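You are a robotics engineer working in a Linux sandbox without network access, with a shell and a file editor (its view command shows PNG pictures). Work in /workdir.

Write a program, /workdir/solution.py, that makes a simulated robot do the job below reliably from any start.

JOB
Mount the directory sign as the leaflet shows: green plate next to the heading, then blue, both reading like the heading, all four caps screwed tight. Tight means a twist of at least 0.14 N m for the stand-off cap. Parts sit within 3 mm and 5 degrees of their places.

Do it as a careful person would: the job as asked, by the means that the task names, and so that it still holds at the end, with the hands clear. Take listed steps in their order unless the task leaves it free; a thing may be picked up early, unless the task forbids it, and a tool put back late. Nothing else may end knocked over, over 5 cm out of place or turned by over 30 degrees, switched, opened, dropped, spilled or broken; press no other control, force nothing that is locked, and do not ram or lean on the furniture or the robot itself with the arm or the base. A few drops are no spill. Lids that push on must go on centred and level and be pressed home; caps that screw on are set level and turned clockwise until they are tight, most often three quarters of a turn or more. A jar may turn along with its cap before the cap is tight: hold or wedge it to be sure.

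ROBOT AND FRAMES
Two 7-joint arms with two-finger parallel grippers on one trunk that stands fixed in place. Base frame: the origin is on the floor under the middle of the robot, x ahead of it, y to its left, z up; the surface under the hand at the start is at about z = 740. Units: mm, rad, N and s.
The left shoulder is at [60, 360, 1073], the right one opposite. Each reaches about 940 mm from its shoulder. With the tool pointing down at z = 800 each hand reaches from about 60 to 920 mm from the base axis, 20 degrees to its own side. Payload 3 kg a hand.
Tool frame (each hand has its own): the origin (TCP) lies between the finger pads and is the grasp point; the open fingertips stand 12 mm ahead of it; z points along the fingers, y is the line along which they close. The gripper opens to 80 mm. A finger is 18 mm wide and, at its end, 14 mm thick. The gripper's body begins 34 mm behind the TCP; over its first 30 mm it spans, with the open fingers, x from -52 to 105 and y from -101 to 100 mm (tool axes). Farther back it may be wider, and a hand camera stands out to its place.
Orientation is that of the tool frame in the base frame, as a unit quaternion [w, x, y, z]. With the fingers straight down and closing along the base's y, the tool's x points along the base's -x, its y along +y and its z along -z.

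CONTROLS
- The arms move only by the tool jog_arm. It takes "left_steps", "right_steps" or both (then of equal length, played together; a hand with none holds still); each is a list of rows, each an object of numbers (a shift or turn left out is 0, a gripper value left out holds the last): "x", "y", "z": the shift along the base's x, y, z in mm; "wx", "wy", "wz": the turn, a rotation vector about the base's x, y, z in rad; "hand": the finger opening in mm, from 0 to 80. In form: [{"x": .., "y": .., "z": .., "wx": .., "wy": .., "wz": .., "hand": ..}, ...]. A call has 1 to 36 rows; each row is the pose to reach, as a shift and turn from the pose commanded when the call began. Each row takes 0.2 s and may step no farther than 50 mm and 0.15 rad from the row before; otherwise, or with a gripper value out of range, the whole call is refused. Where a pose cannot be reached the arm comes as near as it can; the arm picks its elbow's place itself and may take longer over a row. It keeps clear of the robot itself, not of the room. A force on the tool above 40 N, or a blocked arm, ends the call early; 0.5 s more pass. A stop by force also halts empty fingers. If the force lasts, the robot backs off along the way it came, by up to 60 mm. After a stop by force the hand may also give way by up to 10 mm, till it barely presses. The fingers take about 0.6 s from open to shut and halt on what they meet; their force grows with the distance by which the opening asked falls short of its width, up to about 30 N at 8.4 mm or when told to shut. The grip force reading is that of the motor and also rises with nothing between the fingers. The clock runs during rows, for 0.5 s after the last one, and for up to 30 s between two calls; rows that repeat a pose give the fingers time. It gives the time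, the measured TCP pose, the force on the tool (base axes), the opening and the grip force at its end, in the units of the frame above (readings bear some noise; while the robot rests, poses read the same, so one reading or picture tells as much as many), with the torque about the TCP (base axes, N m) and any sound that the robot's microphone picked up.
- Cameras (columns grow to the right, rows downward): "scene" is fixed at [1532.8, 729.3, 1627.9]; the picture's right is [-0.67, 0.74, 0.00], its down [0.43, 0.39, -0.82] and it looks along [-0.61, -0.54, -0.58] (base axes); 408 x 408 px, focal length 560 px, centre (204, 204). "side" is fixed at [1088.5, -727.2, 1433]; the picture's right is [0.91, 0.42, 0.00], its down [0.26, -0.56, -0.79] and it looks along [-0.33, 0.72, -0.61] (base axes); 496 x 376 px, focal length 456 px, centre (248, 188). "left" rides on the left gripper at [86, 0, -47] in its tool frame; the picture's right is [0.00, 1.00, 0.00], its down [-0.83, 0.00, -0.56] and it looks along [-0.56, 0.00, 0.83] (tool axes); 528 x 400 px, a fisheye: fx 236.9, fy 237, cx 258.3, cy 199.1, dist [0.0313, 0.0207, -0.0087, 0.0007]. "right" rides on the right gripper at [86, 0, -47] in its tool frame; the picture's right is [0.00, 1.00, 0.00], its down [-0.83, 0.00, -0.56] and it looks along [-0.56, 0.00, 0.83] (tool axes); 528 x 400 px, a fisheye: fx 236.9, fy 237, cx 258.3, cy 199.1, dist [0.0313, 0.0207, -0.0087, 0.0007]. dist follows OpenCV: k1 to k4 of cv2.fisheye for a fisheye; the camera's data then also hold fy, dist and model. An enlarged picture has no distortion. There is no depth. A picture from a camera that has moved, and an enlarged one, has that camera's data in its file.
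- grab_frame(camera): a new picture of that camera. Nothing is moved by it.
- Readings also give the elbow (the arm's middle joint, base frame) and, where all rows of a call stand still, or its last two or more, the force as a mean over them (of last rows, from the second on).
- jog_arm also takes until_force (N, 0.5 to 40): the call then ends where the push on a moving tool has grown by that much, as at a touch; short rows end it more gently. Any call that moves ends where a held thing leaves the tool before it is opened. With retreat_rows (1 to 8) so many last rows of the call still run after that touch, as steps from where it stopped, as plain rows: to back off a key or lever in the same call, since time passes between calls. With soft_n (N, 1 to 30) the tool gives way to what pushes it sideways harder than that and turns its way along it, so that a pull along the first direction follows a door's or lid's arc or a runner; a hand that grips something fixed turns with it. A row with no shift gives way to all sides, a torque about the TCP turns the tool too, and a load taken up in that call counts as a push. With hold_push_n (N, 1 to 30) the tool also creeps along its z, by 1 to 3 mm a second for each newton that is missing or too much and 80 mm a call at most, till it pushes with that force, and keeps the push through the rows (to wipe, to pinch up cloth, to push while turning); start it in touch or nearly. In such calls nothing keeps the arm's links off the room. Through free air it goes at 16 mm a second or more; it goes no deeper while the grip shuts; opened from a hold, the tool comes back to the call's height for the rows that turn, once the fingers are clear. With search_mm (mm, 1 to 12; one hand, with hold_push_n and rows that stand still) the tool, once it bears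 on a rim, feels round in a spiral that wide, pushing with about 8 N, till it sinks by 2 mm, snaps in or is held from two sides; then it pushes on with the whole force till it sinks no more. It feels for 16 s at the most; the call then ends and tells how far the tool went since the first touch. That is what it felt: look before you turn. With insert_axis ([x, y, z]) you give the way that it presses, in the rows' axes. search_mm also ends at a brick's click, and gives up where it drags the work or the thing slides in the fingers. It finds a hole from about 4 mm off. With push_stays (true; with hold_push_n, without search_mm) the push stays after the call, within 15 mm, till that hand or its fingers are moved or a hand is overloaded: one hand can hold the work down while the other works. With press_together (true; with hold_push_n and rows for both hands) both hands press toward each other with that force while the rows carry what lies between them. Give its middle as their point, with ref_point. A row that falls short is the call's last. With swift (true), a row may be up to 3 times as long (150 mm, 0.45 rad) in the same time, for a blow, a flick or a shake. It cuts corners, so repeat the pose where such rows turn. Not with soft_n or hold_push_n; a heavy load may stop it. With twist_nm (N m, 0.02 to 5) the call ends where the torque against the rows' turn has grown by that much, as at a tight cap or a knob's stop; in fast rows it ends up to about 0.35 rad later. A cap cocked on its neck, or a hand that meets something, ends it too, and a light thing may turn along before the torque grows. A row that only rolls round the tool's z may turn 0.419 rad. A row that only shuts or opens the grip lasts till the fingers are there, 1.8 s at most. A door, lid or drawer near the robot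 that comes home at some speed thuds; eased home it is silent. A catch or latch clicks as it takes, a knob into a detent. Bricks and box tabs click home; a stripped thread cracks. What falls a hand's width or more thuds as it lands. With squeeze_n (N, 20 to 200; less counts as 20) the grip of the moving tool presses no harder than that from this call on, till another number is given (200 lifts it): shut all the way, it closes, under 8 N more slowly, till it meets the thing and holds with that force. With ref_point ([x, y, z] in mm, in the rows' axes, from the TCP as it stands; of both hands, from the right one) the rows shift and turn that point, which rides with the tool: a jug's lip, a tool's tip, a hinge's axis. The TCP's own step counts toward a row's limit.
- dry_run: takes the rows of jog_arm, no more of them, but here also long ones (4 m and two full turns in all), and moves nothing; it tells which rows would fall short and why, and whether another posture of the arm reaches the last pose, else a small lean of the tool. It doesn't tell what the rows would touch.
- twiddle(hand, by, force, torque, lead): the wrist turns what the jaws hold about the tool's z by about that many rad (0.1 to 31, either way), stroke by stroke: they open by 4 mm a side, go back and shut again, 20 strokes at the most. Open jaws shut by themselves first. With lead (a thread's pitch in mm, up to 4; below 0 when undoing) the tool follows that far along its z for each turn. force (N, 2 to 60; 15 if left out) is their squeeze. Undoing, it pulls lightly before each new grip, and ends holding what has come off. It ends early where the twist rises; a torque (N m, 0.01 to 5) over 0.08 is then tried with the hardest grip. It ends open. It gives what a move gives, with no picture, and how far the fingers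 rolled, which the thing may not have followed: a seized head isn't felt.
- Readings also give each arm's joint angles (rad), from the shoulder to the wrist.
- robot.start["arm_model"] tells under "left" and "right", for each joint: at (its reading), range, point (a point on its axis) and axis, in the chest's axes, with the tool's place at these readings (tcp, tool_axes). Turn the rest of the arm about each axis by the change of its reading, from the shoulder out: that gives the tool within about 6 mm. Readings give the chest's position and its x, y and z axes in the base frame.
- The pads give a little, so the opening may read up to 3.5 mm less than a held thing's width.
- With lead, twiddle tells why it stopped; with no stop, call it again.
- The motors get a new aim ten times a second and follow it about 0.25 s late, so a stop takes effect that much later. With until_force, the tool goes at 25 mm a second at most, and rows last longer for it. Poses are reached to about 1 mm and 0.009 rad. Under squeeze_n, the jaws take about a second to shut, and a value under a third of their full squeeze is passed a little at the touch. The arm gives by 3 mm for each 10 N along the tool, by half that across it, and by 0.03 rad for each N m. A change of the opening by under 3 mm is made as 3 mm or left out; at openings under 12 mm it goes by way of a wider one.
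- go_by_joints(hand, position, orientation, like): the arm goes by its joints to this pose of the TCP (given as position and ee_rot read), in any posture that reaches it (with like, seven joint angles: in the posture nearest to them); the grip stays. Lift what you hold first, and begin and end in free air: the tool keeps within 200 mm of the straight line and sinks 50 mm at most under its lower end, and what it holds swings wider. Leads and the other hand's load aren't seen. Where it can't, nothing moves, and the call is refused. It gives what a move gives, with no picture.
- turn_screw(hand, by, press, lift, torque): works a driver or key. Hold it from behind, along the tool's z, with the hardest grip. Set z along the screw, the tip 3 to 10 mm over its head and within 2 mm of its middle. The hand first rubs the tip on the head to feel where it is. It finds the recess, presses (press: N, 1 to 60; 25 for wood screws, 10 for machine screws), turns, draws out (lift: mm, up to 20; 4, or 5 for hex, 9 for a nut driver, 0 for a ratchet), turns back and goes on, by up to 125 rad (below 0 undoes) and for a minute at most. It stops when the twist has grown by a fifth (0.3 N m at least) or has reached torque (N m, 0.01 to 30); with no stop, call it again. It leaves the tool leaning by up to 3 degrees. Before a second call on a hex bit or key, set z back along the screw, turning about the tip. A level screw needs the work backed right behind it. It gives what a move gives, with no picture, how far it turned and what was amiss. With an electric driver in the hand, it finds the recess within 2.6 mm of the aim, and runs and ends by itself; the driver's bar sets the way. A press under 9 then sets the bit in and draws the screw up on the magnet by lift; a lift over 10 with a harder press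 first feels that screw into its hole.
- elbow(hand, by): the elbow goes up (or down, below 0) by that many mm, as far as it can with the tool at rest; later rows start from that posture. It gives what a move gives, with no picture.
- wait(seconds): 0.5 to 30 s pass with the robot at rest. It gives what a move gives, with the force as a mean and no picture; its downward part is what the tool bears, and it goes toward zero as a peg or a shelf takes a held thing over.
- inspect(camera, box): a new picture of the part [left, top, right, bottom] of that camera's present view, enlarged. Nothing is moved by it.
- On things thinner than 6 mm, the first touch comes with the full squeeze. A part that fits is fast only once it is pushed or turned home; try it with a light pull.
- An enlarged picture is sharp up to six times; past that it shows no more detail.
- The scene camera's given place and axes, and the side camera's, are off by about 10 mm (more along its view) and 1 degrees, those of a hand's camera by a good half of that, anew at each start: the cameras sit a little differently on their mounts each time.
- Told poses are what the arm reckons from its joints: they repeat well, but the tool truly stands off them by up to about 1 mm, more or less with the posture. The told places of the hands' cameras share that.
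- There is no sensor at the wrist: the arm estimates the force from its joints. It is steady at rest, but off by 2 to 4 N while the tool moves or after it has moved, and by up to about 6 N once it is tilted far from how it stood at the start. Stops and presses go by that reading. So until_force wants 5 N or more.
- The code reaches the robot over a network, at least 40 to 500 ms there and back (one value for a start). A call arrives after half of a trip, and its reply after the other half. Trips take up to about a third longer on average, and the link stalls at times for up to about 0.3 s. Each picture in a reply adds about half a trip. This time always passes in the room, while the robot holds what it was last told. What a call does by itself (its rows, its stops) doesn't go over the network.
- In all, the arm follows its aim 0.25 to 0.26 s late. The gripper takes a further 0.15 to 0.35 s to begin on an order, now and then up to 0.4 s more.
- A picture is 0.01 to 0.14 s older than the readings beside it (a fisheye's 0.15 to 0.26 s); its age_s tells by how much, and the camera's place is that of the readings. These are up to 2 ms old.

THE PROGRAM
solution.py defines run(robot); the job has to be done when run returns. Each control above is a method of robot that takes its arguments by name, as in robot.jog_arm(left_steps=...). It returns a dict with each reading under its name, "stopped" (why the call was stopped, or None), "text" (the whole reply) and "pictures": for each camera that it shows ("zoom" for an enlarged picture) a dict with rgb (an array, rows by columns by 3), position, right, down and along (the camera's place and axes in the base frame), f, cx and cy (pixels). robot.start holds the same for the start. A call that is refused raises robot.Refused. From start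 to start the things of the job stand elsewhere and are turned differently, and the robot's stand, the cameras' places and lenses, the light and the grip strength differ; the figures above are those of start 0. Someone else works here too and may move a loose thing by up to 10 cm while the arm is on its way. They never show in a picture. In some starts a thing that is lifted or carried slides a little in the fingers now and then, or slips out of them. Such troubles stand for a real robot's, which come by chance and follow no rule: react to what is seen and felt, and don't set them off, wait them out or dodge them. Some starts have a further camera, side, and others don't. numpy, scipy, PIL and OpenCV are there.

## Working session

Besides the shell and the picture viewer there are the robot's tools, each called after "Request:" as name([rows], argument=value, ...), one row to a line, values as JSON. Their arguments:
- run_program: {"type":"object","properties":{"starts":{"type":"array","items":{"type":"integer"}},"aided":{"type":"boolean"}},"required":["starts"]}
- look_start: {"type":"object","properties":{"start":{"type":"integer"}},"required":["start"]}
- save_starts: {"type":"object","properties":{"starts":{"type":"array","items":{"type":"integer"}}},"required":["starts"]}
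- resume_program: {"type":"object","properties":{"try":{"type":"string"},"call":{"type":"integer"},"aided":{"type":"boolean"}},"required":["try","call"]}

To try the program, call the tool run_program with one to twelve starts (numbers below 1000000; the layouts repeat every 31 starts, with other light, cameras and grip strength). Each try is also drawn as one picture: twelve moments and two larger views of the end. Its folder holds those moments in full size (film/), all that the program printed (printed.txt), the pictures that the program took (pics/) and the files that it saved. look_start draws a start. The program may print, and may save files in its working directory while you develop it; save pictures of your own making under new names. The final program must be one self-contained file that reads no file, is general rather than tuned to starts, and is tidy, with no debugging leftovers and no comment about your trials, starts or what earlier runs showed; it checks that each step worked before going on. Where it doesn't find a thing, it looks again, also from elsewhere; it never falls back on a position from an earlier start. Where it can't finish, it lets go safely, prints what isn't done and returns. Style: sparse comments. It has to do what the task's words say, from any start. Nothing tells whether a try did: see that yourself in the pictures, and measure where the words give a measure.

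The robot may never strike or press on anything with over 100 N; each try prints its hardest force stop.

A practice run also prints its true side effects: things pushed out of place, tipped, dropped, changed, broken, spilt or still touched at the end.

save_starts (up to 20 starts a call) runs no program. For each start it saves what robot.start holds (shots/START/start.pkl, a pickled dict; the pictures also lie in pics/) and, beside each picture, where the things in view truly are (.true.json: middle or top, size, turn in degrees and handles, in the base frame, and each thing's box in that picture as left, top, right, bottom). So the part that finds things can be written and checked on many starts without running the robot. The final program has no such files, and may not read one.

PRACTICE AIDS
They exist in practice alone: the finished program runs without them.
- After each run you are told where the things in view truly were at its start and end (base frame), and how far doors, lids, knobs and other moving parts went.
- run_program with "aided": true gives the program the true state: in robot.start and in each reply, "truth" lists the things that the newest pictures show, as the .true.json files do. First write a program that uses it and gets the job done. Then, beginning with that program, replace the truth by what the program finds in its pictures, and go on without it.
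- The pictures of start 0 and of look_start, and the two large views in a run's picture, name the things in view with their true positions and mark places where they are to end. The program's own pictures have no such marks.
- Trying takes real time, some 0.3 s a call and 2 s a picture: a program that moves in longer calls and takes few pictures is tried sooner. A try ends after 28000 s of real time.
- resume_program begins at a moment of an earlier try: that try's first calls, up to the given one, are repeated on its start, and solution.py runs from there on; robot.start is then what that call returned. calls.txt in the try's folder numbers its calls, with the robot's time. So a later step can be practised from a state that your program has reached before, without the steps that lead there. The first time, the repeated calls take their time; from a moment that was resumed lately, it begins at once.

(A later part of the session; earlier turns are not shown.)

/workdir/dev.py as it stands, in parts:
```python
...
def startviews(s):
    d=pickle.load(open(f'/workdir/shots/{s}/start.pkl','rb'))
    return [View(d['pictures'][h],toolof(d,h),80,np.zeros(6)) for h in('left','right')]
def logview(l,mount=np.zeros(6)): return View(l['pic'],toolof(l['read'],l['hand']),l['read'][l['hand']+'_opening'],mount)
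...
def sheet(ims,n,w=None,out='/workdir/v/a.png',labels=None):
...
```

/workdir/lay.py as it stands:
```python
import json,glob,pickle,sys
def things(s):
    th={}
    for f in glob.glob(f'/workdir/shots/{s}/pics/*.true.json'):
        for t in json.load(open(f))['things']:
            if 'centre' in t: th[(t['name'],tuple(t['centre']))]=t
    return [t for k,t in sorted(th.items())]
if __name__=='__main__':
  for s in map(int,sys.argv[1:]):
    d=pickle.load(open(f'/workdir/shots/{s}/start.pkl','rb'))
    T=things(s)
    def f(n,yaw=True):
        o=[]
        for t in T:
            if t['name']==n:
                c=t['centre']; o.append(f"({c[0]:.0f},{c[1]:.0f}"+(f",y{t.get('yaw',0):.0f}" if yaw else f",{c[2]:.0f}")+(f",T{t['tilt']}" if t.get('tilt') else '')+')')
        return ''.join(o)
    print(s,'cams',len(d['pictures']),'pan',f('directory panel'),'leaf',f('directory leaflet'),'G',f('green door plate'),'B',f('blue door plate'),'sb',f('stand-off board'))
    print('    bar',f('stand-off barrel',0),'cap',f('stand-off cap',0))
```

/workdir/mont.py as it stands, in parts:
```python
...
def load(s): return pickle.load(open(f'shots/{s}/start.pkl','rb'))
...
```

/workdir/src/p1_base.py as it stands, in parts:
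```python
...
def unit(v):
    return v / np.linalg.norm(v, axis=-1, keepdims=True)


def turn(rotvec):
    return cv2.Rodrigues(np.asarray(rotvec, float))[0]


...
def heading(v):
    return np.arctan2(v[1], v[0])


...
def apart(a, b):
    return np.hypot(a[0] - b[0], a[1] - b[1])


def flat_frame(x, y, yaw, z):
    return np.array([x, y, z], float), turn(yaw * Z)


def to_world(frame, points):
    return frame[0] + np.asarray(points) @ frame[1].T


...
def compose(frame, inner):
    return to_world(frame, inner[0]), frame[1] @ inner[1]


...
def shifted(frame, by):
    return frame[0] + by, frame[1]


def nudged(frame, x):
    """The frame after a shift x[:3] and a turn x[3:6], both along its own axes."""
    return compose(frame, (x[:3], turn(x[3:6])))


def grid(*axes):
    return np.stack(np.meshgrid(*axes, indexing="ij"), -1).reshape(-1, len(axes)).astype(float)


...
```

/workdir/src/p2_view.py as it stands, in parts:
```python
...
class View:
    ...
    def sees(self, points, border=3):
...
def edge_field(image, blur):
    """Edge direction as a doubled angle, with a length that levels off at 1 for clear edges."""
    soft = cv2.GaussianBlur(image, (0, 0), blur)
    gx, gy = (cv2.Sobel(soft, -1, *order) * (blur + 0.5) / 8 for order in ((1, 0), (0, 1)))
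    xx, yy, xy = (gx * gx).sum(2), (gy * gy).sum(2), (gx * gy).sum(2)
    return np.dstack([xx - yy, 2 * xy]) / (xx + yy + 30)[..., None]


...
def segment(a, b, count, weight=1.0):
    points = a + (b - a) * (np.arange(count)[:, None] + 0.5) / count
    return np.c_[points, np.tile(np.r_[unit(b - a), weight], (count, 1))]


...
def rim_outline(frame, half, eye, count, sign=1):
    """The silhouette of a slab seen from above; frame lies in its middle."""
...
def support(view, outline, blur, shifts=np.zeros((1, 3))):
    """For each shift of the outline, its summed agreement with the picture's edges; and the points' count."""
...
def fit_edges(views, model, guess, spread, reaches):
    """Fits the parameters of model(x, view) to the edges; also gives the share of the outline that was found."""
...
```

```bash
cd /workdir && cat > src/p3_survey.py <<'E'
# ---------------------------------------------------------------- finding things on the table

CELL = 3.0
CHART_X, CHART_Y = np.arange(260, 1080, CELL), np.arange(-640, 640, CELL)


class Chart:
    """Views redrawn as seen from straight above at one height, in colours relative to the table's."""

    def __init__(self, views, z):
        self.points = grid(CHART_X, CHART_Y, [z]).reshape(len(CHART_X), len(CHART_Y), 3)
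        self.layers = []
        for view in views:
            seen = cv2.erode(view.sees(self.points).astype(np.uint8), np.ones((5, 5))) > 0
            weight = seen * unit(view.eye - self.points)[..., 2] ** 4
            colour = view.colours(self.points) + 2
            self.layers.append((weight, colour / table_colour(colour[seen])))
        self.cover = sum(weight for weight, _ in self.layers)
        self.edges = [self.mean(lambda colour: edge_field(100 * colour, 1.2)[..., i]) for i in (0, 1)]

    def mean(self, feature):
        total = sum(weight * feature(colour) for weight, colour in self.layers)
        return (total / (self.cover + 0.01)).astype(np.float32)

    def search(self, lines, mask, inside, outside, yaws, count=1):
        """The best places (score, x, y, yaw) for a shape with edges on the lines and the mask only inside."""
        best, best_yaw = np.full(mask.shape, -np.inf), np.zeros(mask.shape)
        half = int(np.linalg.norm(np.vstack([lines[:, :3], inside, outside]), axis=1).max() / CELL) + 2

        def gather(image, points, weights):
            kernel = np.zeros((2 * half + 1,) * 2, np.float32)
            np.add.at(kernel, tuple(np.rint(points[:, :2] / CELL).astype(int).T + half), weights / len(points))
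            return cv2.filter2D(image, -1, kernel, borderType=cv2.BORDER_CONSTANT)

        for yaw in yaws:
            R = turn(yaw * Z).T
            doubled = 2 * (heading(lines[:, 3:].T) + yaw)
            score = (gather(self.edges[0], lines[:, :3] @ R, np.cos(doubled))
                     - gather(self.edges[1], lines[:, :3] @ R, np.sin(doubled))
                     + gather(mask, inside @ R, 1.0) - gather(mask, outside @ R, 0.7))
            best_yaw[score > best] = yaw
            best = np.maximum(best, score)
        return [(best[at], *self.points[at][:2], best_yaw[at]) for at in peaks(best, count, 100)]

    def rectangles(self, half, mask, count=1):
        inside = grid(*(np.linspace(8 - h, h - 8, 14) for h in half), [0])
        return self.search(border(half), mask, inside, border(half + 10)[:, :3], np.radians(range(0, 180, 2)), count)


def table_colour(colours):
    tint, middle = np.log(colours[:, ::2] / colours[:, 1:2]), np.zeros(2)
    for _ in range(8):
        distance = np.linalg.norm(tint - middle, axis=1)
        near = distance <= max(0.15, np.quantile(distance, 0.05))
        middle = np.median(tint[near], 0)
    return np.median(colours[near], 0)


def tints(colour):
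    return np.log(colour[..., 0] / colour[..., 1]), np.log(colour[..., 2] / colour[..., 1]), colour.mean(-1)


def is_board(colour):
    red, blue, light = tints(colour)
    return (red > 0.1) & (blue < -1.35 * red) & (blue > -0.9) & (light > 0.95)


def is_panel(colour):
    red, blue, _ = tints(colour)
    return (red > 0.08) & (blue < -0.04) & ~is_board(colour)


def is_paper(colour):
    red, blue, light = tints(colour)
    return (light > 1.1) & (np.abs(red - 0.05) < 0.15) & (np.abs(blue + 0.1) < 0.22)


def is_plate(colour, name):
    red, blue, _ = tints(colour)
    return (red < -0.15) & (blue < 0) if name == "green" else (red < 0) & (blue > 0.2)


def peaks(score, count, spacing):
    score, found = score.astype(np.float32), []
    for _ in range(count):
        found.append(np.unravel_index(score.argmax(), score.shape))
        cv2.circle(score, (int(found[-1][1]), int(found[-1][0])), int(spacing / CELL), -9, -1)
    return found


def border(half):
    corners = np.array([[1, 1, 0], [-1, 1, 0], [-1, -1, 0], [1, -1, 0], [1, 1, 0]]) * np.r_[half, 0]
    return np.vstack([segment(a, b, int(np.linalg.norm(b - a) / 4)) for a, b in zip(corners, corners[1:])])


def fit_flat(views, frame, outline, reaches):
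    """Refines the place and turn of something that lies flat; outline takes a frame and the eye."""
    x, share = fit_edges(views, lambda x, view: outline(nudged(frame, x), view.eye), np.zeros(6),
                         [10, 10, 0, 0, 0, 0.05], reaches)
    return nudged(frame, x), share


def slab_outline(half, thickness):
    return lambda top, eye: rim_outline(shifted(top, -thickness / 2 * Z), np.r_[half, thickness / 2], eye, 40)


def find_panel(views):
    chart = Chart(views, PANEL_TOP - 3)
    score, x, y, yaw = chart.rectangles(PANEL_HALF, chart.mean(is_panel))[0]
    outline = slab_outline(PANEL_HALF, PANEL_TOP - TABLE)
    panel, _ = fit_flat(views, flat_frame(x, y, yaw, PANEL_TOP), outline, (6, 4, 3, 2))
    choices = [panel, compose(panel, flat_frame(0, 0, np.pi, 0))]
    strength = [sum(rule_contrast(view, choice) for view in views) for choice in choices]
    return choices[np.argmax(strength)] if score > 0.5 and max(strength) > 1.5 * min(strength) else None


def rule_contrast(view, panel):
    """How much the rule under the heading stands out as a bright line."""
    points = to_world(panel, grid(RULE_ROW + np.arange(-12, 13.0), np.arange(-120, 121, 6), [0])[:, [1, 0, 2]])
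    bright = (view.colours(points)[:, :2].mean(1)).reshape(25, -1)
    seen = view.sees(points).reshape(25, -1).all(0)
    ridge = bright[4:-4] - np.maximum(bright[:-8], bright[8:])
    return max(np.median(ridge * seen, 1).max(), 0.1)


def find_boards(views):
    chart = Chart(views, BOARD_TOP)
    mask = chart.mean(lambda colour: is_board(colour) | is_plate(colour, "green") | is_plate(colour, "blue"))
    outline = slab_outline(BOARD_HALF, BOARD_TOP - TABLE)
    return [fit_flat(views, flat_frame(x, y, yaw, BOARD_TOP), outline, (5, 3, 2))[0]
            for score, x, y, yaw in chart.rectangles(BOARD_HALF, mask, 2) if score > 0.7]


def leaflet_outline(leaflet, _):
    """The leaflet's frame lies in the middle of its lower edge, with x pointing out of its face."""
    low, high = (to_world(leaflet, [[x, -LEAFLET_HALF, z], [x, LEAFLET_HALF, z]])
                 for x, z in ((0, 0), (-LEAFLET_LEAN, LEAFLET_HEIGHT)))
    return np.vstack([segment(*low, 60), segment(low[0], high[0], 25), segment(low[1], high[1], 25)])


def find_leaflet(views):
    chart = Chart(views, TABLE + 1)
    along = np.linspace(8 - LEAFLET_HALF, LEAFLET_HALF - 8, 50)
    outside = np.vstack([grid([9, 16], along, [0]), grid(np.linspace(-12, 0, 10), [-235, -222, 222, 235], [0])])
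    places = chart.search(segment(-LEAFLET_HALF * Y, LEAFLET_HALF * Y, 100), chart.mean(is_paper),
                          grid([-12, -6], along, [0]), outside, np.radians(range(0, 360, 3)), 4)
    fits = [(*fit_flat(views, flat_frame(x, y, yaw, TABLE + 1), leaflet_outline, (8, 6, 4, 3, 2)), score)
            for score, x, y, yaw in places]
    leaflet, share, score = max(fits, key=lambda fit: fit[1] + fit[2])
    return leaflet if share + score > 1.3 else None


def find_plate(views, name):
    """A first guess of a plate's frame; it may be half a turn off."""
    chart = Chart(views, RAIL_TOP + 3)
    score, x, y, yaw = chart.rectangles(PLATE_HALF[:2], chart.mean(lambda colour: is_plate(colour, name)))[0]
    return flat_frame(x, y, yaw, RAIL_TOP + PLATE_HALF[2]) if score > 0.6 else None


def turn_to_read(views, plate, name):
    """Turns a plate's frame so that x runs in its reading direction: only one end bears an arrow."""
    ink = np.zeros(2)
    for i, side in enumerate((1, -1)):
        points = to_world(plate, grid(side * np.arange(76, 97, 1.5), np.arange(-20, 21.0), [PLATE_HALF[2]]))
        for view in views:
            if view.sees(points).all():
                colours = view.colours(points).reshape(-1, 41, 3)
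                plain = (colours[:, :3].mean(1) + colours[:, -3:].mean(1)) / 2
                ink[i] = max(ink[i], (colours[:, 16:25].mean(1) - plain).mean())
    if ink.max() < 2 * ink.min() + 5:
        return None
    return compose(plate, flat_frame(0, 0, np.pi * ((ink[0] > ink[1]) != (ARROW_SIDE[name] > 0)), 0))


def find_blobs(views, unlikely, count):
    """Spots that differ from their surroundings, the clearest first."""
    chart = Chart(views, BOARD_TOP + 7)

    def oddness(colour):
        image = np.clip(110 * colour, 0, 255).astype(np.uint8)
        odd = np.minimum(np.linalg.norm(image - cv2.medianBlur(image, 17).astype(np.float32), axis=2), 70)
        return cv2.GaussianBlur(cv2.morphologyEx(odd, cv2.MORPH_OPEN, np.ones((2, 2)), anchor=(0, 0)), (0, 0), 1.7)

    score = chart.mean(oddness) * (1 - unlikely(chart.points))
    return [(chart.points[at], score[at]) for at in peaks(score, count, 24) if score[at] > 6]


E
cat >> dev.py <<'E'
import re,ast
def truth_of(s):
    T=things(s%31)+things(s%31+31) if s%31<9 else things(s%31)
    o={}
    for t in T: o[(t['name'],tuple(t['centre']))]=t
    return list(o.values())
def runlog(s): return pickle.load(open(sorted(glob.glob(f'/workdir/runs/011_start{s}/log.pkl'))[-1],'rb'))
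E
cat > t3.py <<'E'
from dev import *
import time,sys
def err(f,t,per=360,off=(0,0)):
    if f is None: return 'NONE'
    d=f[0][:2]-t['centre'][:2]; a=(np.degrees(heading(f[1][:,0]))-t['yaw']+off[1]+per/2)%per-per/2
    return f'({d[0]+off[0]*f[1][0,0]:.0f},{d[1]+off[0]*f[1][1,0]:.0f},{a:.1f})'
S=Chart.search
sc=[]
def s2(*a,**k):
    r=S(*a,**k); sc.append([round(float(x[0]),2) for x in r]); return r
Chart.search=s2
for s in map(int,sys.argv[1:]):
    V=[logview(l) for l in runlog(s)] if s>40 else startviews(s)
    T=truth_of(s); g=lambda n:[t for t in T if t['name']==n]; t0=time.time(); sc.clear()
    o=[s,'pan',err(find_panel(V),g('directory panel')[0])]
    L=find_leaflet(V); o+=['leaf',err(L,g('directory leaflet')[0],360,(-96,90)) if g('directory leaflet') else (L and L[0].round())]
    for b in find_boards(V):
        c=[t for t in T if 'board' in t['name'] and apart(t['centre'],b[0])<60]; o+=['b',err(b,c[0],180,(0,90)) if c else b[0].round()]
    for n in PLATE_ROW:
        p=find_plate(V,n)
        if p: p=turn_to_read(V,fit_flat(V,p,plate_outline,(5,3,2))[0],n)
        o+=[n,err(p,g(n+' door plate')[0])]
    print(*o,sc,round(time.time()-t0,1))
E
python3 t3.py 44 45 46 52 53 55 59 61
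```

```text
44 pan (-2,1,-1.4) leaf (-198,-326,2.3) b (-3,0,-0.2) b (1,4,0.5) green (-0,6,0.3) blue NONE [[1.63], [1.69, 1.61, 1.56, 1.42], [1.77, 1.67], [1.65], [1.64]] 10.9
45 pan (5,2,-0.2) leaf (10,2,-0.5) b (4,2,-0.3) b (10,5,-0.3) green NONE blue (10,8,-0.2) [[1.65], [1.52, 1.36, 1.32, 1.19], [1.71, 1.67], [1.67], [1.62]] 11.0
46 pan (3,-7,-1.0) leaf (7,6,-0.4) b (6,-2,-0.3) b (2,1,-0.3) green NONE blue (2,7,-0.7) [[1.68], [1.69, 1.54, 1.35, 1.29], [1.76, 1.58], [1.55], [1.65]] 11.4
52 pan (-4,5,-0.6) leaf (-1,-3,0.7) b (-1,0,0.0) b (-6,6,0.5) green NONE blue (-7,7,0.5) [[1.7], [1.86, 1.36, 1.29, 1.28], [1.8, 1.65], [1.58], [1.53]] 11.7
53 pan (7,-3,0.1) leaf (-194,-479,-0.1) b [757. 385. 746.] b (4,-3,-0.0) green NONE blue (2,-2,-0.0) [[1.6], [1.76, 1.66, 1.53, 1.48], [1.78, 1.67], [1.63], [1.56]] 10.6
55 pan (-3,-6,0.2) leaf (-2,10,-179.5) b (-3,-4,0.3) b (2,1,0.0) green NONE blue NONE [[1.67], [1.7, 1.54, 1.38, 1.33], [1.78, 1.66], [1.52], [1.57]] 11.2
59 pan (0,4,-0.6) leaf (-0,14,0.3) b (-2,5,0.0) b (3,10,0.2) green NONE blue (-2,7,0.0) [[1.64], [1.56, 1.47, 1.42, 1.37], [1.74, 1.67], [1.73], [1.68]] 11.4
61 pan (3,3,-0.6) leaf [826.  51. 741.] b (5,2,0.1) b (5,-6,0.1) green NONE blue (5,-7,-0.4) [[1.7], [1.85, 1.45, 1.45, 1.36], [1.83, 1.61], [1.56], [1.53]] 11.5
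```

```bash
cd /workdir && cat > t4.py <<'E'
from dev import *
ims=[]
for s in (44,55,52):
    V=[logview(l) for l in runlog(s)]
    c=Chart(V,741)
    im=np.dstack([c.mean(lambda k:k[...,i]) for i in range(3)])
    ims+=[np.clip(im*130,0,255).astype('uint8'),(c.mean(is_paper)*255).astype('uint8'),V[1].rgb[::1,::1][:274,50:477]]
sheet(ims,3)
E
python3 t4.py
```

```text
(no output)
```

View /workdir/v/a.png

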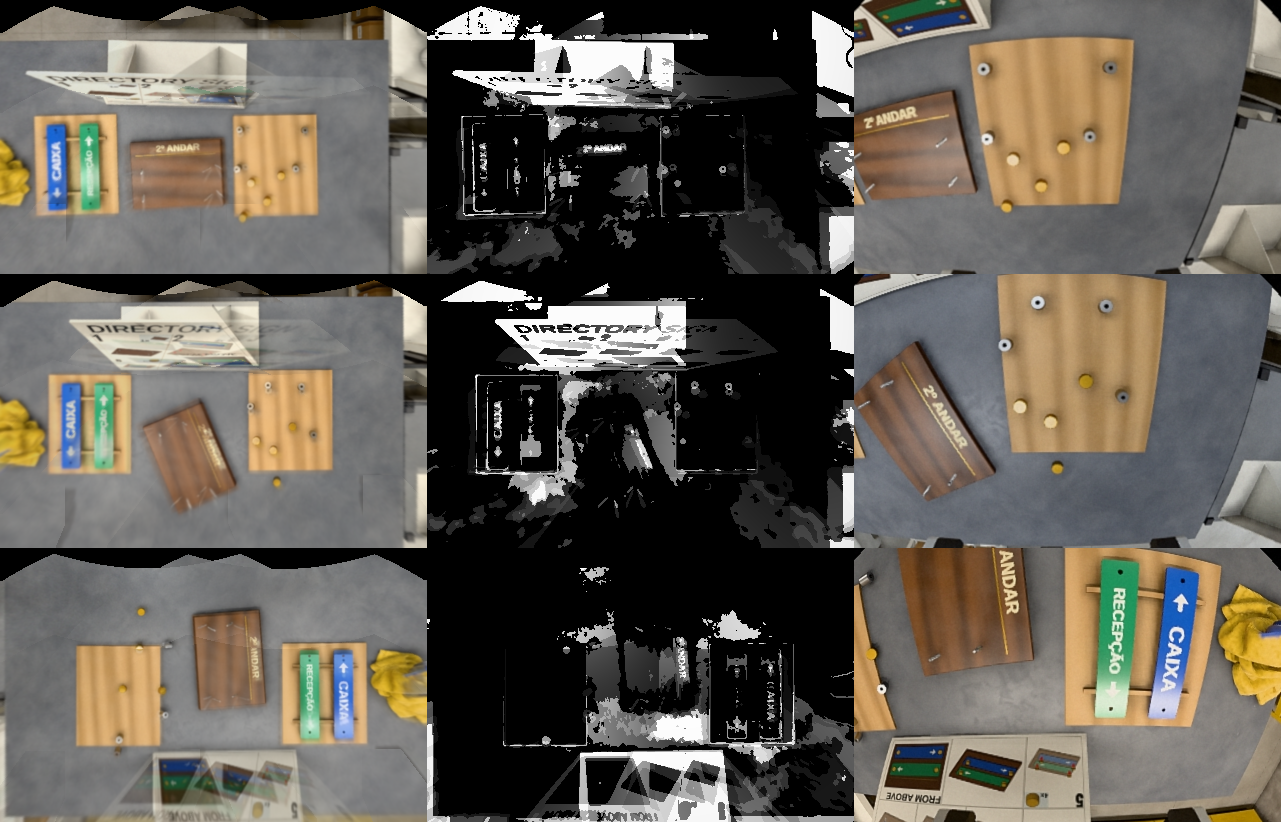

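```bash
cd /workdir && cat > t4.py <<'E'
from dev import *
ims=[]
for s in (52,61):
  V=[logview(l) for l in runlog(s)]
  for n in PLATE_ROW:
    p=find_plate(V,n)
    for v in V[:2]:
        f=fit_flat([v],p,plate_outline,(5,3,2))[0]
        P=to_world(f,grid(np.arange(30,-30,-.4),np.arange(-130,130,.4),[2.5])[:,[1,0,2]]).reshape(150,650,3)
        im=v.colours(P).astype('uint8').copy()
        for k in range(-120,121,10): im[:4+4*(k%50==0),int(325+k/.4)]=255
        ims.append(im)
sheet(ims,2)
E
python3 t4.py
```

```text
(no output)
```

View /workdir/v/a.png

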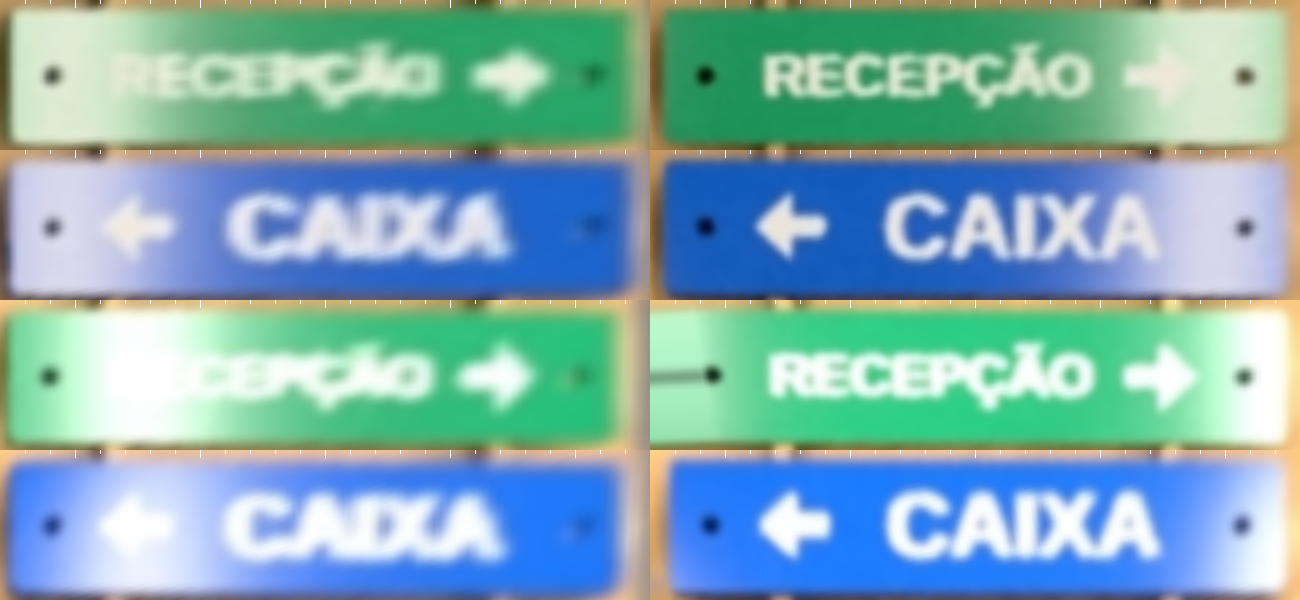

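```bash
cd /workdir && python3 - <<'E'
s=open('src/p3_survey.py').read()
a=s.index('def turn_to_read'); b=s.index('def find_blobs')
s=s[:a]+'''def turn_to_read(views, plate, name):
    """Turns a plate's frame so that x runs in its reading direction, as its arrow tells."""
    u, v = np.meshgrid(np.arange(44.0, 104), np.arange(-21.0, 22), indexing="ij")
    arrow = (u > 60) & (np.abs(v) < np.where(u < 74, 5, 89 - u))
    arrow = cv2.GaussianBlur(arrow.astype(np.float32), (0, 0), 1.5)[5:-5, 3:-3]
    match = {1: 0, -1: 0}
    for side in match:
        points = to_world(plate, np.dstack([side * u, v, np.full_like(u, PLATE_HALF[2])]))
        for view in views:
            if view.sees(points).all():
                red = view.colours(points)[..., 0]
                ink = red - red[:, [1, 2, -3, -2]].mean(1, keepdims=True)
                match[side] = max(match[side], cv2.matchTemplate(ink, arrow, cv2.TM_CCOEFF_NORMED).max())
    side = max(match, key=match.get)
    if match[side] < max(0.8, match[-side] + 0.08):
        return None
    return compose(plate, flat_frame(0, 0, np.pi * (side != ARROW_SIDE[name]), 0))


'''+s[b:]
a=s.index('def find_leaflet'); b=s.index('def find_plate')
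s=s[:a]+'''def find_leaflet(views, panel):
    chart = Chart(views, TABLE + 1)
    along = np.linspace(8 - LEAFLET_HALF, LEAFLET_HALF - 8, 50)
    outside = np.vstack([grid([9, 16], along, [0]), grid(np.linspace(-12, 0, 10), [-235, -222, 222, 235], [0])])

    def faces_panel(yaw):
        offset = (panel[0] - chart.points) @ turn(yaw * Z)
        return (np.abs(offset[..., 0] - 270) < 180) & (np.abs(offset[..., 1]) < 250)

    places = chart.search(segment(-LEAFLET_HALF * Y, LEAFLET_HALF * Y, 100), chart.mean(is_paper),
                          grid([-12, -6], along, [0]), outside, np.radians(range(0, 360, 3)), 3, faces_panel)
    fits = [(*fit_flat(views, flat_frame(x, y, yaw, TABLE + 1), leaflet_outline, (8, 6, 4, 3, 2)), score)
            for score, x, y, yaw in places]
    leaflet, share, score = max(fits, key=lambda fit: fit[1] + fit[2])
    return leaflet if share + score > 1.3 else None


'''+s[b:]
s=s.replace("yaws, count=1):","yaws, count, allowed=lambda yaw: 1):")
s=s.replace('''                     + gather(mask, inside @ R, 1.0) - gather(mask, outside @ R, 0.7))
''','''                     + gather(mask, inside @ R, 1.0) - gather(mask, outside @ R, 0.7)) * allowed(yaw)
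''')
open('src/p3_survey.py','w').write(s)
s=open('t3.py').read()
s=s.replace("o=[s,'pan',err(find_panel(V),","pn=find_panel(V); o=[s,'pan',err(pn,").replace("L=find_leaflet(V);","L=find_leaflet(V,pn);").replace("if s>40 else","+startviews(s%31)*0 if s>40 else")
open('t3.py','w').write(s)
E
python3 t3.py 44 45 46 52 53 55 59 61 $(seq 0 10) > v/o1 & python3 t3.py $(seq 11 30) > v/o2; wait; cat v/o1 v/o2
```

```text
44 pan (-2,1,-1.4) leaf (-2,-2,0.4) b (-3,0,-0.2) b (1,4,0.5) green (-0,6,0.3) blue (0,9,0.1) [[1.63], [1.61, 1.38, 1.36], [1.77, 1.67], [1.65], [1.64]] 11.7
45 pan (5,2,-0.2) leaf (10,2,-0.5) b (4,2,-0.3) b (10,5,-0.3) green (9,5,-0.3) blue (10,8,-0.2) [[1.65], [1.52, 1.32, 1.16], [1.71, 1.67], [1.67], [1.62]] 11.2
46 pan (3,-7,-1.0) leaf (7,6,-0.4) b (6,-2,-0.3) b (2,1,-0.3) green (3,4,-0.3) blue (2,7,-0.7) [[1.68], [1.69, 1.54, 1.35], [1.76, 1.58], [1.55], [1.65]] 11.3
52 pan (-4,5,-0.6) leaf (-1,-3,0.7) b (-1,0,0.0) b (-6,6,0.5) green (-6,6,0.4) blue (-7,7,0.5) [[1.7], [1.86, 1.29, 1.28], [1.8, 1.65], [1.58], [1.53]] 11.2
53 pan (7,-3,0.1) leaf (5,-2,-0.3) b [757. 385. 746.] b (4,-3,-0.0) green (2,-3,0.2) blue (2,-2,-0.0) [[1.6], [1.53, 1.3, 1.23], [1.78, 1.67], [1.63], [1.56]] 11.1
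55 pan (-3,-6,0.2) leaf (-132,-150,0.0) b (-3,-4,0.3) b (2,1,0.0) green (5,5,-0.0) blue (5,7,-0.1) [[1.67], [1.54, 1.38, 1.27], [1.78, 1.66], [1.52], [1.57]] 11.1
59 pan (0,4,-0.6) leaf (-0,14,0.3) b (-2,5,0.0) b (3,10,0.2) green (-2,5,0.1) blue (-2,7,0.0) [[1.64], [1.56, 1.47, 1.37], [1.74, 1.67], [1.73], [1.68]] 10.9
61 pan (3,3,-0.6) leaf [826.  51. 741.] b (5,2,0.1) b (5,-6,0.1) green (4,-6,-0.4) blue (5,-7,-0.4) [[1.7], [1.85, 1.45, 1.36], [1.83, 1.61], [1.56], [1.53]] 11.1
0 pan (-0,-2,-0.5) leaf (-4,-1,0.9) b (-1,-1,0.2) b (-2,4,0.4) green (-2,-1,-0.1) blue (-2,1,-0.2) [[1.54], [1.81, 1.43, 1.27], [1.62, 1.43], [1.7], [1.66]] 10.0
1 pan (2,4,0.7) leaf (1,54,-1.0) b (-0,8,-0.3) b (3,8,0.1) green NONE blue (1,6,0.3) [[1.69], [1.35, 1.18, 1.02], [1.68, 1.56], [1.67], [1.45]] 10.0
2 pan (-4,-6,-0.5) leaf (-2,-13,1.8) b (3,10,0.3) b (-4,-6,0.1) green (-4,2,0.9) blue (3,8,0.5) [[1.53], [1.34, 1.11, 1.1], [1.63, 1.57], [1.68], [1.66]] 10.0
3 pan (-1,-3,0.6) leaf (16,6,-2.0) b (13,-10,-0.5) b (-4,3,0.4) green (-2,4,0.2) blue (-3,6,0.2) [[1.48], [1.83, 1.51, 1.3], [1.76, 1.56], [1.63], [1.59]] 10.1
4 pan (-3,4,0.7) leaf (-0,-13,0.2) b (-0,12,0.2) b (-5,-4,-0.2) green (-5,-2,-0.1) blue NONE [[1.44], [1.67, 1.46, 1.44], [1.62, 1.46], [1.52], [1.35]] 9.9
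5 pan (0,-7,-0.7) leaf (-4,-20,-0.1) b (1,-3,-0.1) b (-5,-11,-0.2) green (-5,-11,-0.2) blue (-4,-9,-0.3) [[1.65], [1.55, 1.29, 1.19], [1.75, 1.69], [1.64], [1.71]] 9.8
11 pan (2,0,-0.3) leaf [829.  71. 741.] b (2,-6,-0.0) b (3,1,-0.1) green (2,1,-0.0) blue (2,2,0.0) [[1.69], [1.88, 1.37, 1.37], [1.8, 1.71], [1.56], [1.52]] 10.4
12 pan (7,0,-0.1) leaf (3,6,-0.2) b (2,3,-0.0) b (2,2,-0.2) green (1,4,-0.2) blue (0,6,-0.3) [[1.66], [1.93, 1.59, 1.58], [1.77, 1.73], [1.67], [1.68]] 10.3
13 pan (8,3,0.3) leaf (5,-16,0.8) b (8,2,0.3) b (9,7,-0.4) green (8,2,0.3) blue (8,1,-0.1) [[1.56], [1.63, 1.35, 1.34], [1.65, 1.64], [1.58], [1.66]] 10.1
14 pan (6,8,0.2) leaf (-3,3,-0.2) b (-3,-1,-0.6) b (-7,-11,0.2) green (5,4,-0.3) blue (5,2,-0.3) [[1.46], [1.91, 1.51, 1.44], [1.69, 1.4], [1.59], [1.53]] 9.8
15 pan (-4,-3,-1.1) leaf (2,77,-0.4) b (2,-0,-0.2) b (-3,4,0.1) green (-11,-3,0.1) blue (-12,-2,0.3) [[1.65], [1.69, 1.44, 1.39], [1.79, 1.69], [1.63], [1.68]] 9.9
16 pan (0,-5,-0.6) leaf [892.  -3. 741.] b (4,2,0.0) b (-12,-4,-0.1) green (4,3,-0.1) blue (5,7,0.0) [[1.4], [1.56, 1.22, 1.12], [1.51, 1.45], [1.47], [1.48]] 9.9
17 pan (0,0,-0.3) leaf (-3,3,-0.3) b (-2,7,-0.7) b (-4,2,0.3) green (-5,2,0.3) blue (-5,1,0.3) [[1.71], [1.51, 1.36, 1.27], [1.79, 1.68], [1.61], [1.64]] 9.6
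18 pan (2,9,0.4) leaf [834.  88. 741.] b (1,4,-0.0) b (-2,-1,0.1) green (0,1,-0.2) blue (-0,2,-0.1) [[1.62], [1.66, 1.23, 1.15], [1.71, 1.61], [1.54], [1.61]] 9.6
19 pan (10,0,-0.1) leaf (11,-3,-0.2) b (-2,-1,0.3) b (10,-2,-0.2) green (10,-1,-0.3) blue (10,-1,-0.2) [[1.54], [1.57, 1.34, 1.13], [1.73, 1.71], [1.56], [1.53]] 9.6
20 pan (0,-3,-0.2) leaf (4,18,1.2) b (2,-2,-0.1) b (-2,9,1.1) green (-4,-1,-0.1) blue (0,0,-0.3) [[1.56], [1.71, 1.36, 1.28], [1.71, 1.71], [1.67], [1.62]] 10.0
21 pan (-4,-3,-1.2) leaf (-6,-10,-0.4) b (4,0,-0.3) b (-2,-6,-0.7) green (-3,-6,-0.7) blue (-2,-7,-0.7) [[1.57], [1.45, 1.24, 1.12], [1.68, 1.56], [1.47], [1.52]] 10.2
22 pan (6,1,0.9) leaf (-1,-2,-0.0) b (3,-6,0.1) b [748. 389. 746.] green (1,-5,0.2) blue (2,-7,-0.1) [[1.68], [1.53, 1.35, 1.28], [1.63, 1.55], [1.54], [1.63]] 10.0
23 pan (-5,3,0.7) leaf (-6,-3,0.9) b (-7,-1,0.2) b (-6,0,-0.1) green (-6,1,-0.3) blue (-7,1,-0.1) [[1.73], [1.71, 1.37, 1.36], [1.75, 1.71], [1.67], [1.69]] 10.5Traceback (most recent call last):
  File "/workdir/t3.py", line 16, in <module>
    L=find_leaflet(V,pn); o+=['leaf',err(L,g('directory leaflet')[0],360,(-96,90)) if g('directory leaflet') else (L and L[0].round())]
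  File "sol", line 519, in find_leaflet
  File "/workdir/t3.py", line 10, in s2
    r=S(*a,**k); sc.append([round(float(x[0]),2) for x in r]); return r
  File "sol", line 409, in search
  File "sol", line 516, in faces_panel
TypeError: 'NoneType' object is not subscriptable
Traceback (most recent call last):
  File "/workdir/t3.py", line 16, in <module>
    L=find_leaflet(V,pn); o+=['leaf',err(L,g('directory leaflet')[0],360,(-96,90)) if g('directory leaflet') else (L and L[0].round())]
  File "sol", line 519, in find_leaflet
  File "/workdir/t3.py", line 10, in s2
    r=S(*a,**k); sc.append([round(float(x[0]),2) for x in r]); return r
  File "sol", line 409, in search
  File "sol", line 516, in faces_panel
TypeError: 'NoneType' object is not subscriptable
```

```bash
cd /workdir && python3 - <<'E'
s=open('src/p3_survey.py').read()
a=s.index('    fits = [(*fit_flat(views, flat_frame(x, y, yaw, TABLE + 1)'); b=s.index('def find_plate')
s=s[:a]+'''    guesses = [compose(flat_frame(x, y, yaw, TABLE + 1), flat_frame(0, slide, 0, 0))
               for _, x, y, yaw in places for slide in range(-120, 121, 6)]
    guess = max(guesses, key=lambda frame: sum(support(view, leaflet_outline(frame, None), 2.5)[0][0] for view in views))
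    leaflet, share = fit_flat(views, guess, leaflet_outline, (8, 6, 4, 3, 2))
    print('share',round(share,2),end=' ')
    return leaflet if share > 0.25 else None


'''+s[b:]
s=s.replace("np.radians(range(0, 360, 3)), 3, faces_panel)","np.radians(range(0, 360, 3)), 4, faces_panel)")
s=s.replace("return np.vstack([segment(*low, 60), segment(low[0], high[0], 25), segment(low[1], high[1], 25)])","return np.vstack([segment(*low, 50), segment(*high, 20), segment(low[0], high[0], 30), segment(low[1], high[1], 30)])")
s=s.replace("    return choices[np.argmax(strength)] if","    print('rule',np.round(strength),end=' ')\n    return choices[np.argmax(strength)] if")
open('src/p3_survey.py','w').write(s)
s=open('t3.py').read()
s=s.replace("L=find_leaflet(V,pn);","L=find_leaflet(V,pn or flat_frame(*g('directory panel')[0]['centre'][:2],0,757));").replace("for b in find_boards(V):","for b in find_boards(V) if FULL else []:").replace("for n in PLATE_ROW:","for n in PLATE_ROW if FULL else []:").replace("sc=[]","sc=[]; FULL=0")
open('t3.py','w').write(s)
E
python3 t3.py 44 45 46 52 53 55 59 61 $(seq 0 10) > v/o1 & python3 t3.py $(seq 11 30) > v/o2; wait; cat v/o1 v/o2
```

```text
rule [6. 0.] share 0.61 44 pan (-2,1,-1.4) leaf (-3,-2,0.1) [[1.63], [1.61, 1.38, 1.36, 1.25]] 5.9
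rule [93.  0.] share 0.73 45 pan (5,2,-0.2) leaf (10,2,-0.5) [[1.65], [1.52, 1.32, 1.16, 1.07]] 5.5
rule [25.  0.] share 0.69 46 pan (3,-7,-1.0) leaf (7,6,-0.5) [[1.68], [1.69, 1.54, 1.35, 1.29]] 5.4
rule [68.  0.] share 0.65 52 pan (-4,5,-0.6) leaf (0,7,0.1) [[1.7], [1.86, 1.29, 1.28, 1.05]] 5.3
rule [ 0. 16.] share 0.76 53 pan (7,-3,0.1) leaf (5,-0,-0.3) [[1.6], [1.53, 1.3, 1.23, 1.22]] 5.2
rule [26.  0.] share 0.56 55 pan (-3,-6,0.2) leaf (-1,-1,1.3) [[1.67], [1.54, 1.38, 1.27, 1.24]] 5.5
rule [ 0. 61.] share 0.63 59 pan (0,4,-0.6) leaf (-1,-2,0.0) [[1.64], [1.56, 1.47, 1.37, 1.26]] 5.1
rule [67.  0.] share 0.59 61 pan (3,3,-0.6) leaf [826.  51. 741.] [[1.7], [1.85, 1.45, 1.36, 1.17]] 5.4
rule [30.  0.] share 0.7 0 pan (-0,-2,-0.5) leaf (-6,-1,0.2) [[1.54], [1.81, 1.43, 1.27, 1.21]] 4.8
rule [ 0. 10.] share 0.91 1 pan (2,4,0.7) leaf (-1,6,-1.4) [[1.69], [1.35, 1.18, 1.02, 0.92]] 4.3
rule [30.  0.] share 0.66 2 pan (-4,-6,-0.5) leaf (-2,-0,2.1) [[1.53], [1.34, 1.11, 1.1, 1.05]] 4.3
rule [ 0. 74.] share 0.83 3 pan (-1,-3,0.6) leaf (16,6,-2.1) [[1.48], [1.83, 1.51, 1.3, 1.25]] 4.4
rule [17.  0.] share 0.68 4 pan (-3,4,0.7) leaf (-0,19,0.2) [[1.44], [1.67, 1.46, 1.44, 1.44]] 4.2
rule [8. 0.] share 0.68 5 pan (0,-7,-0.7) leaf (-4,-35,-0.1) [[1.65], [1.55, 1.29, 1.19, 1.0]] 4.3
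rule [0. 0.] share 0.79 6 pan NONE leaf (6,-66,0.4) [[1.59], [1.58, 1.27, 1.17, 0.98]] 4.6
rule [16.  0.] share 0.71 7 pan (1,-3,0.8) leaf (-3,-4,0.2) [[1.56], [1.52, 1.23, 1.19, 0.92]] 4.4
rule [ 0. 48.] share 0.88 8 pan (4,4,0.4) leaf (12,17,0.5) [[1.64], [1.87, 1.42, 1.32, 1.12]] 4.6
rule [25.  0.] share 0.72 9 pan (-1,-1,0.1) leaf (-1,-48,0.5) [[1.7], [1.47, 1.21, 1.18, 0.97]] 4.8
rule [0. 0.] share 0.65 10 pan NONE leaf (-5,-2,-0.6) [[1.56], [1.7, 1.43, 1.37, 1.29]] 4.6
rule [30.  0.] share 0.75 11 pan (2,0,-0.3) leaf [829.  71. 741.] [[1.69], [1.88, 1.37, 1.37, 1.23]] 5.1
rule [0. 5.] share 0.79 12 pan (7,0,-0.1) leaf (3,6,-0.2) [[1.66], [1.93, 1.59, 1.58, 1.34]] 5.0
rule [16.  0.] share 0.5 13 pan (8,3,0.3) leaf (3,1,2.1) [[1.56], [1.63, 1.35, 1.34, 1.23]] 4.8
rule [20.  0.] share 0.8 14 pan (6,8,0.2) leaf (-3,3,-0.3) [[1.46], [1.91, 1.51, 1.44, 1.28]] 5.1
rule [9. 0.] share 0.67 15 pan (-4,-3,-1.1) leaf (-2,-17,1.4) [[1.65], [1.69, 1.44, 1.39, 1.37]] 4.8
rule [54.  0.] share 0.81 16 pan (0,-5,-0.6) leaf [892.  -3. 741.] [[1.4], [1.56, 1.22, 1.12, 1.01]] 5.0
rule [ 0. 19.] share 0.63 17 pan (0,0,-0.3) leaf (-3,8,-0.3) [[1.71], [1.51, 1.36, 1.27, 1.19]] 5.3
rule [56.  0.] share 0.62 18 pan (2,9,0.4) leaf [833.  88. 741.] [[1.62], [1.66, 1.23, 1.15, 1.03]] 5.0
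rule [ 0. 29.] share 0.81 19 pan (10,0,-0.1) leaf (11,-3,-0.2) [[1.54], [1.57, 1.34, 1.13, 1.04]] 5.2
rule [13.  0.] share 0.89 20 pan (0,-3,-0.2) leaf (4,3,1.2) [[1.56], [1.71, 1.36, 1.28, 1.13]] 5.1
rule [49.  0.] share 0.83 21 pan (-4,-3,-1.2) leaf (-6,-10,-0.4) [[1.57], [1.45, 1.24, 1.12, 1.08]] 4.8
rule [0. 5.] share 0.54 22 pan (6,1,0.9) leaf (-1,-1,-0.0) [[1.68], [1.53, 1.35, 1.28, 1.14]] 5.1
rule [3. 0.] share 0.91 23 pan (-5,3,0.7) leaf (-6,-3,0.9) [[1.73], [1.71, 1.37, 1.36, 1.18]] 4.5
rule [0. 0.] share 0.61 24 pan NONE leaf (-1,10,-0.6) [[1.57], [1.72, 1.49, 1.29, 1.27]] 4.5
rule [ 0. 20.] share 0.86 25 pan (2,-1,-0.5) leaf (-2,-2,-0.1) [[1.5], [1.77, 1.45, 1.24, 1.18]] 4.7
rule [17.  0.] share 0.91 26 pan (3,6,-0.2) leaf (0,3,1.0) [[1.7], [1.74, 1.37, 1.28, 1.13]] 4.4
rule [22.  0.] share 0.72 27 pan (5,6,0.4) leaf (6,-6,0.6) [[1.4], [1.84, 1.54, 1.52, 1.24]] 4.5
rule [ 0. 13.] share 0.61 28 pan (-6,-7,-0.7) leaf (-7,-2,-0.9) [[1.42], [1.56, 1.22, 1.19, 1.13]] 4.8
rule [33.  0.] share 0.67 29 pan (-2,-6,0.6) leaf (-0,0,-0.1) [[1.68], [1.58, 1.32, 1.25, 1.22]] 4.7
rule [48.  0.] share 0.63 30 pan (9,3,-0.9) leaf [832.  54. 741.] [[1.61], [1.43, 1.12, 1.06, 0.96]] 4.8
```

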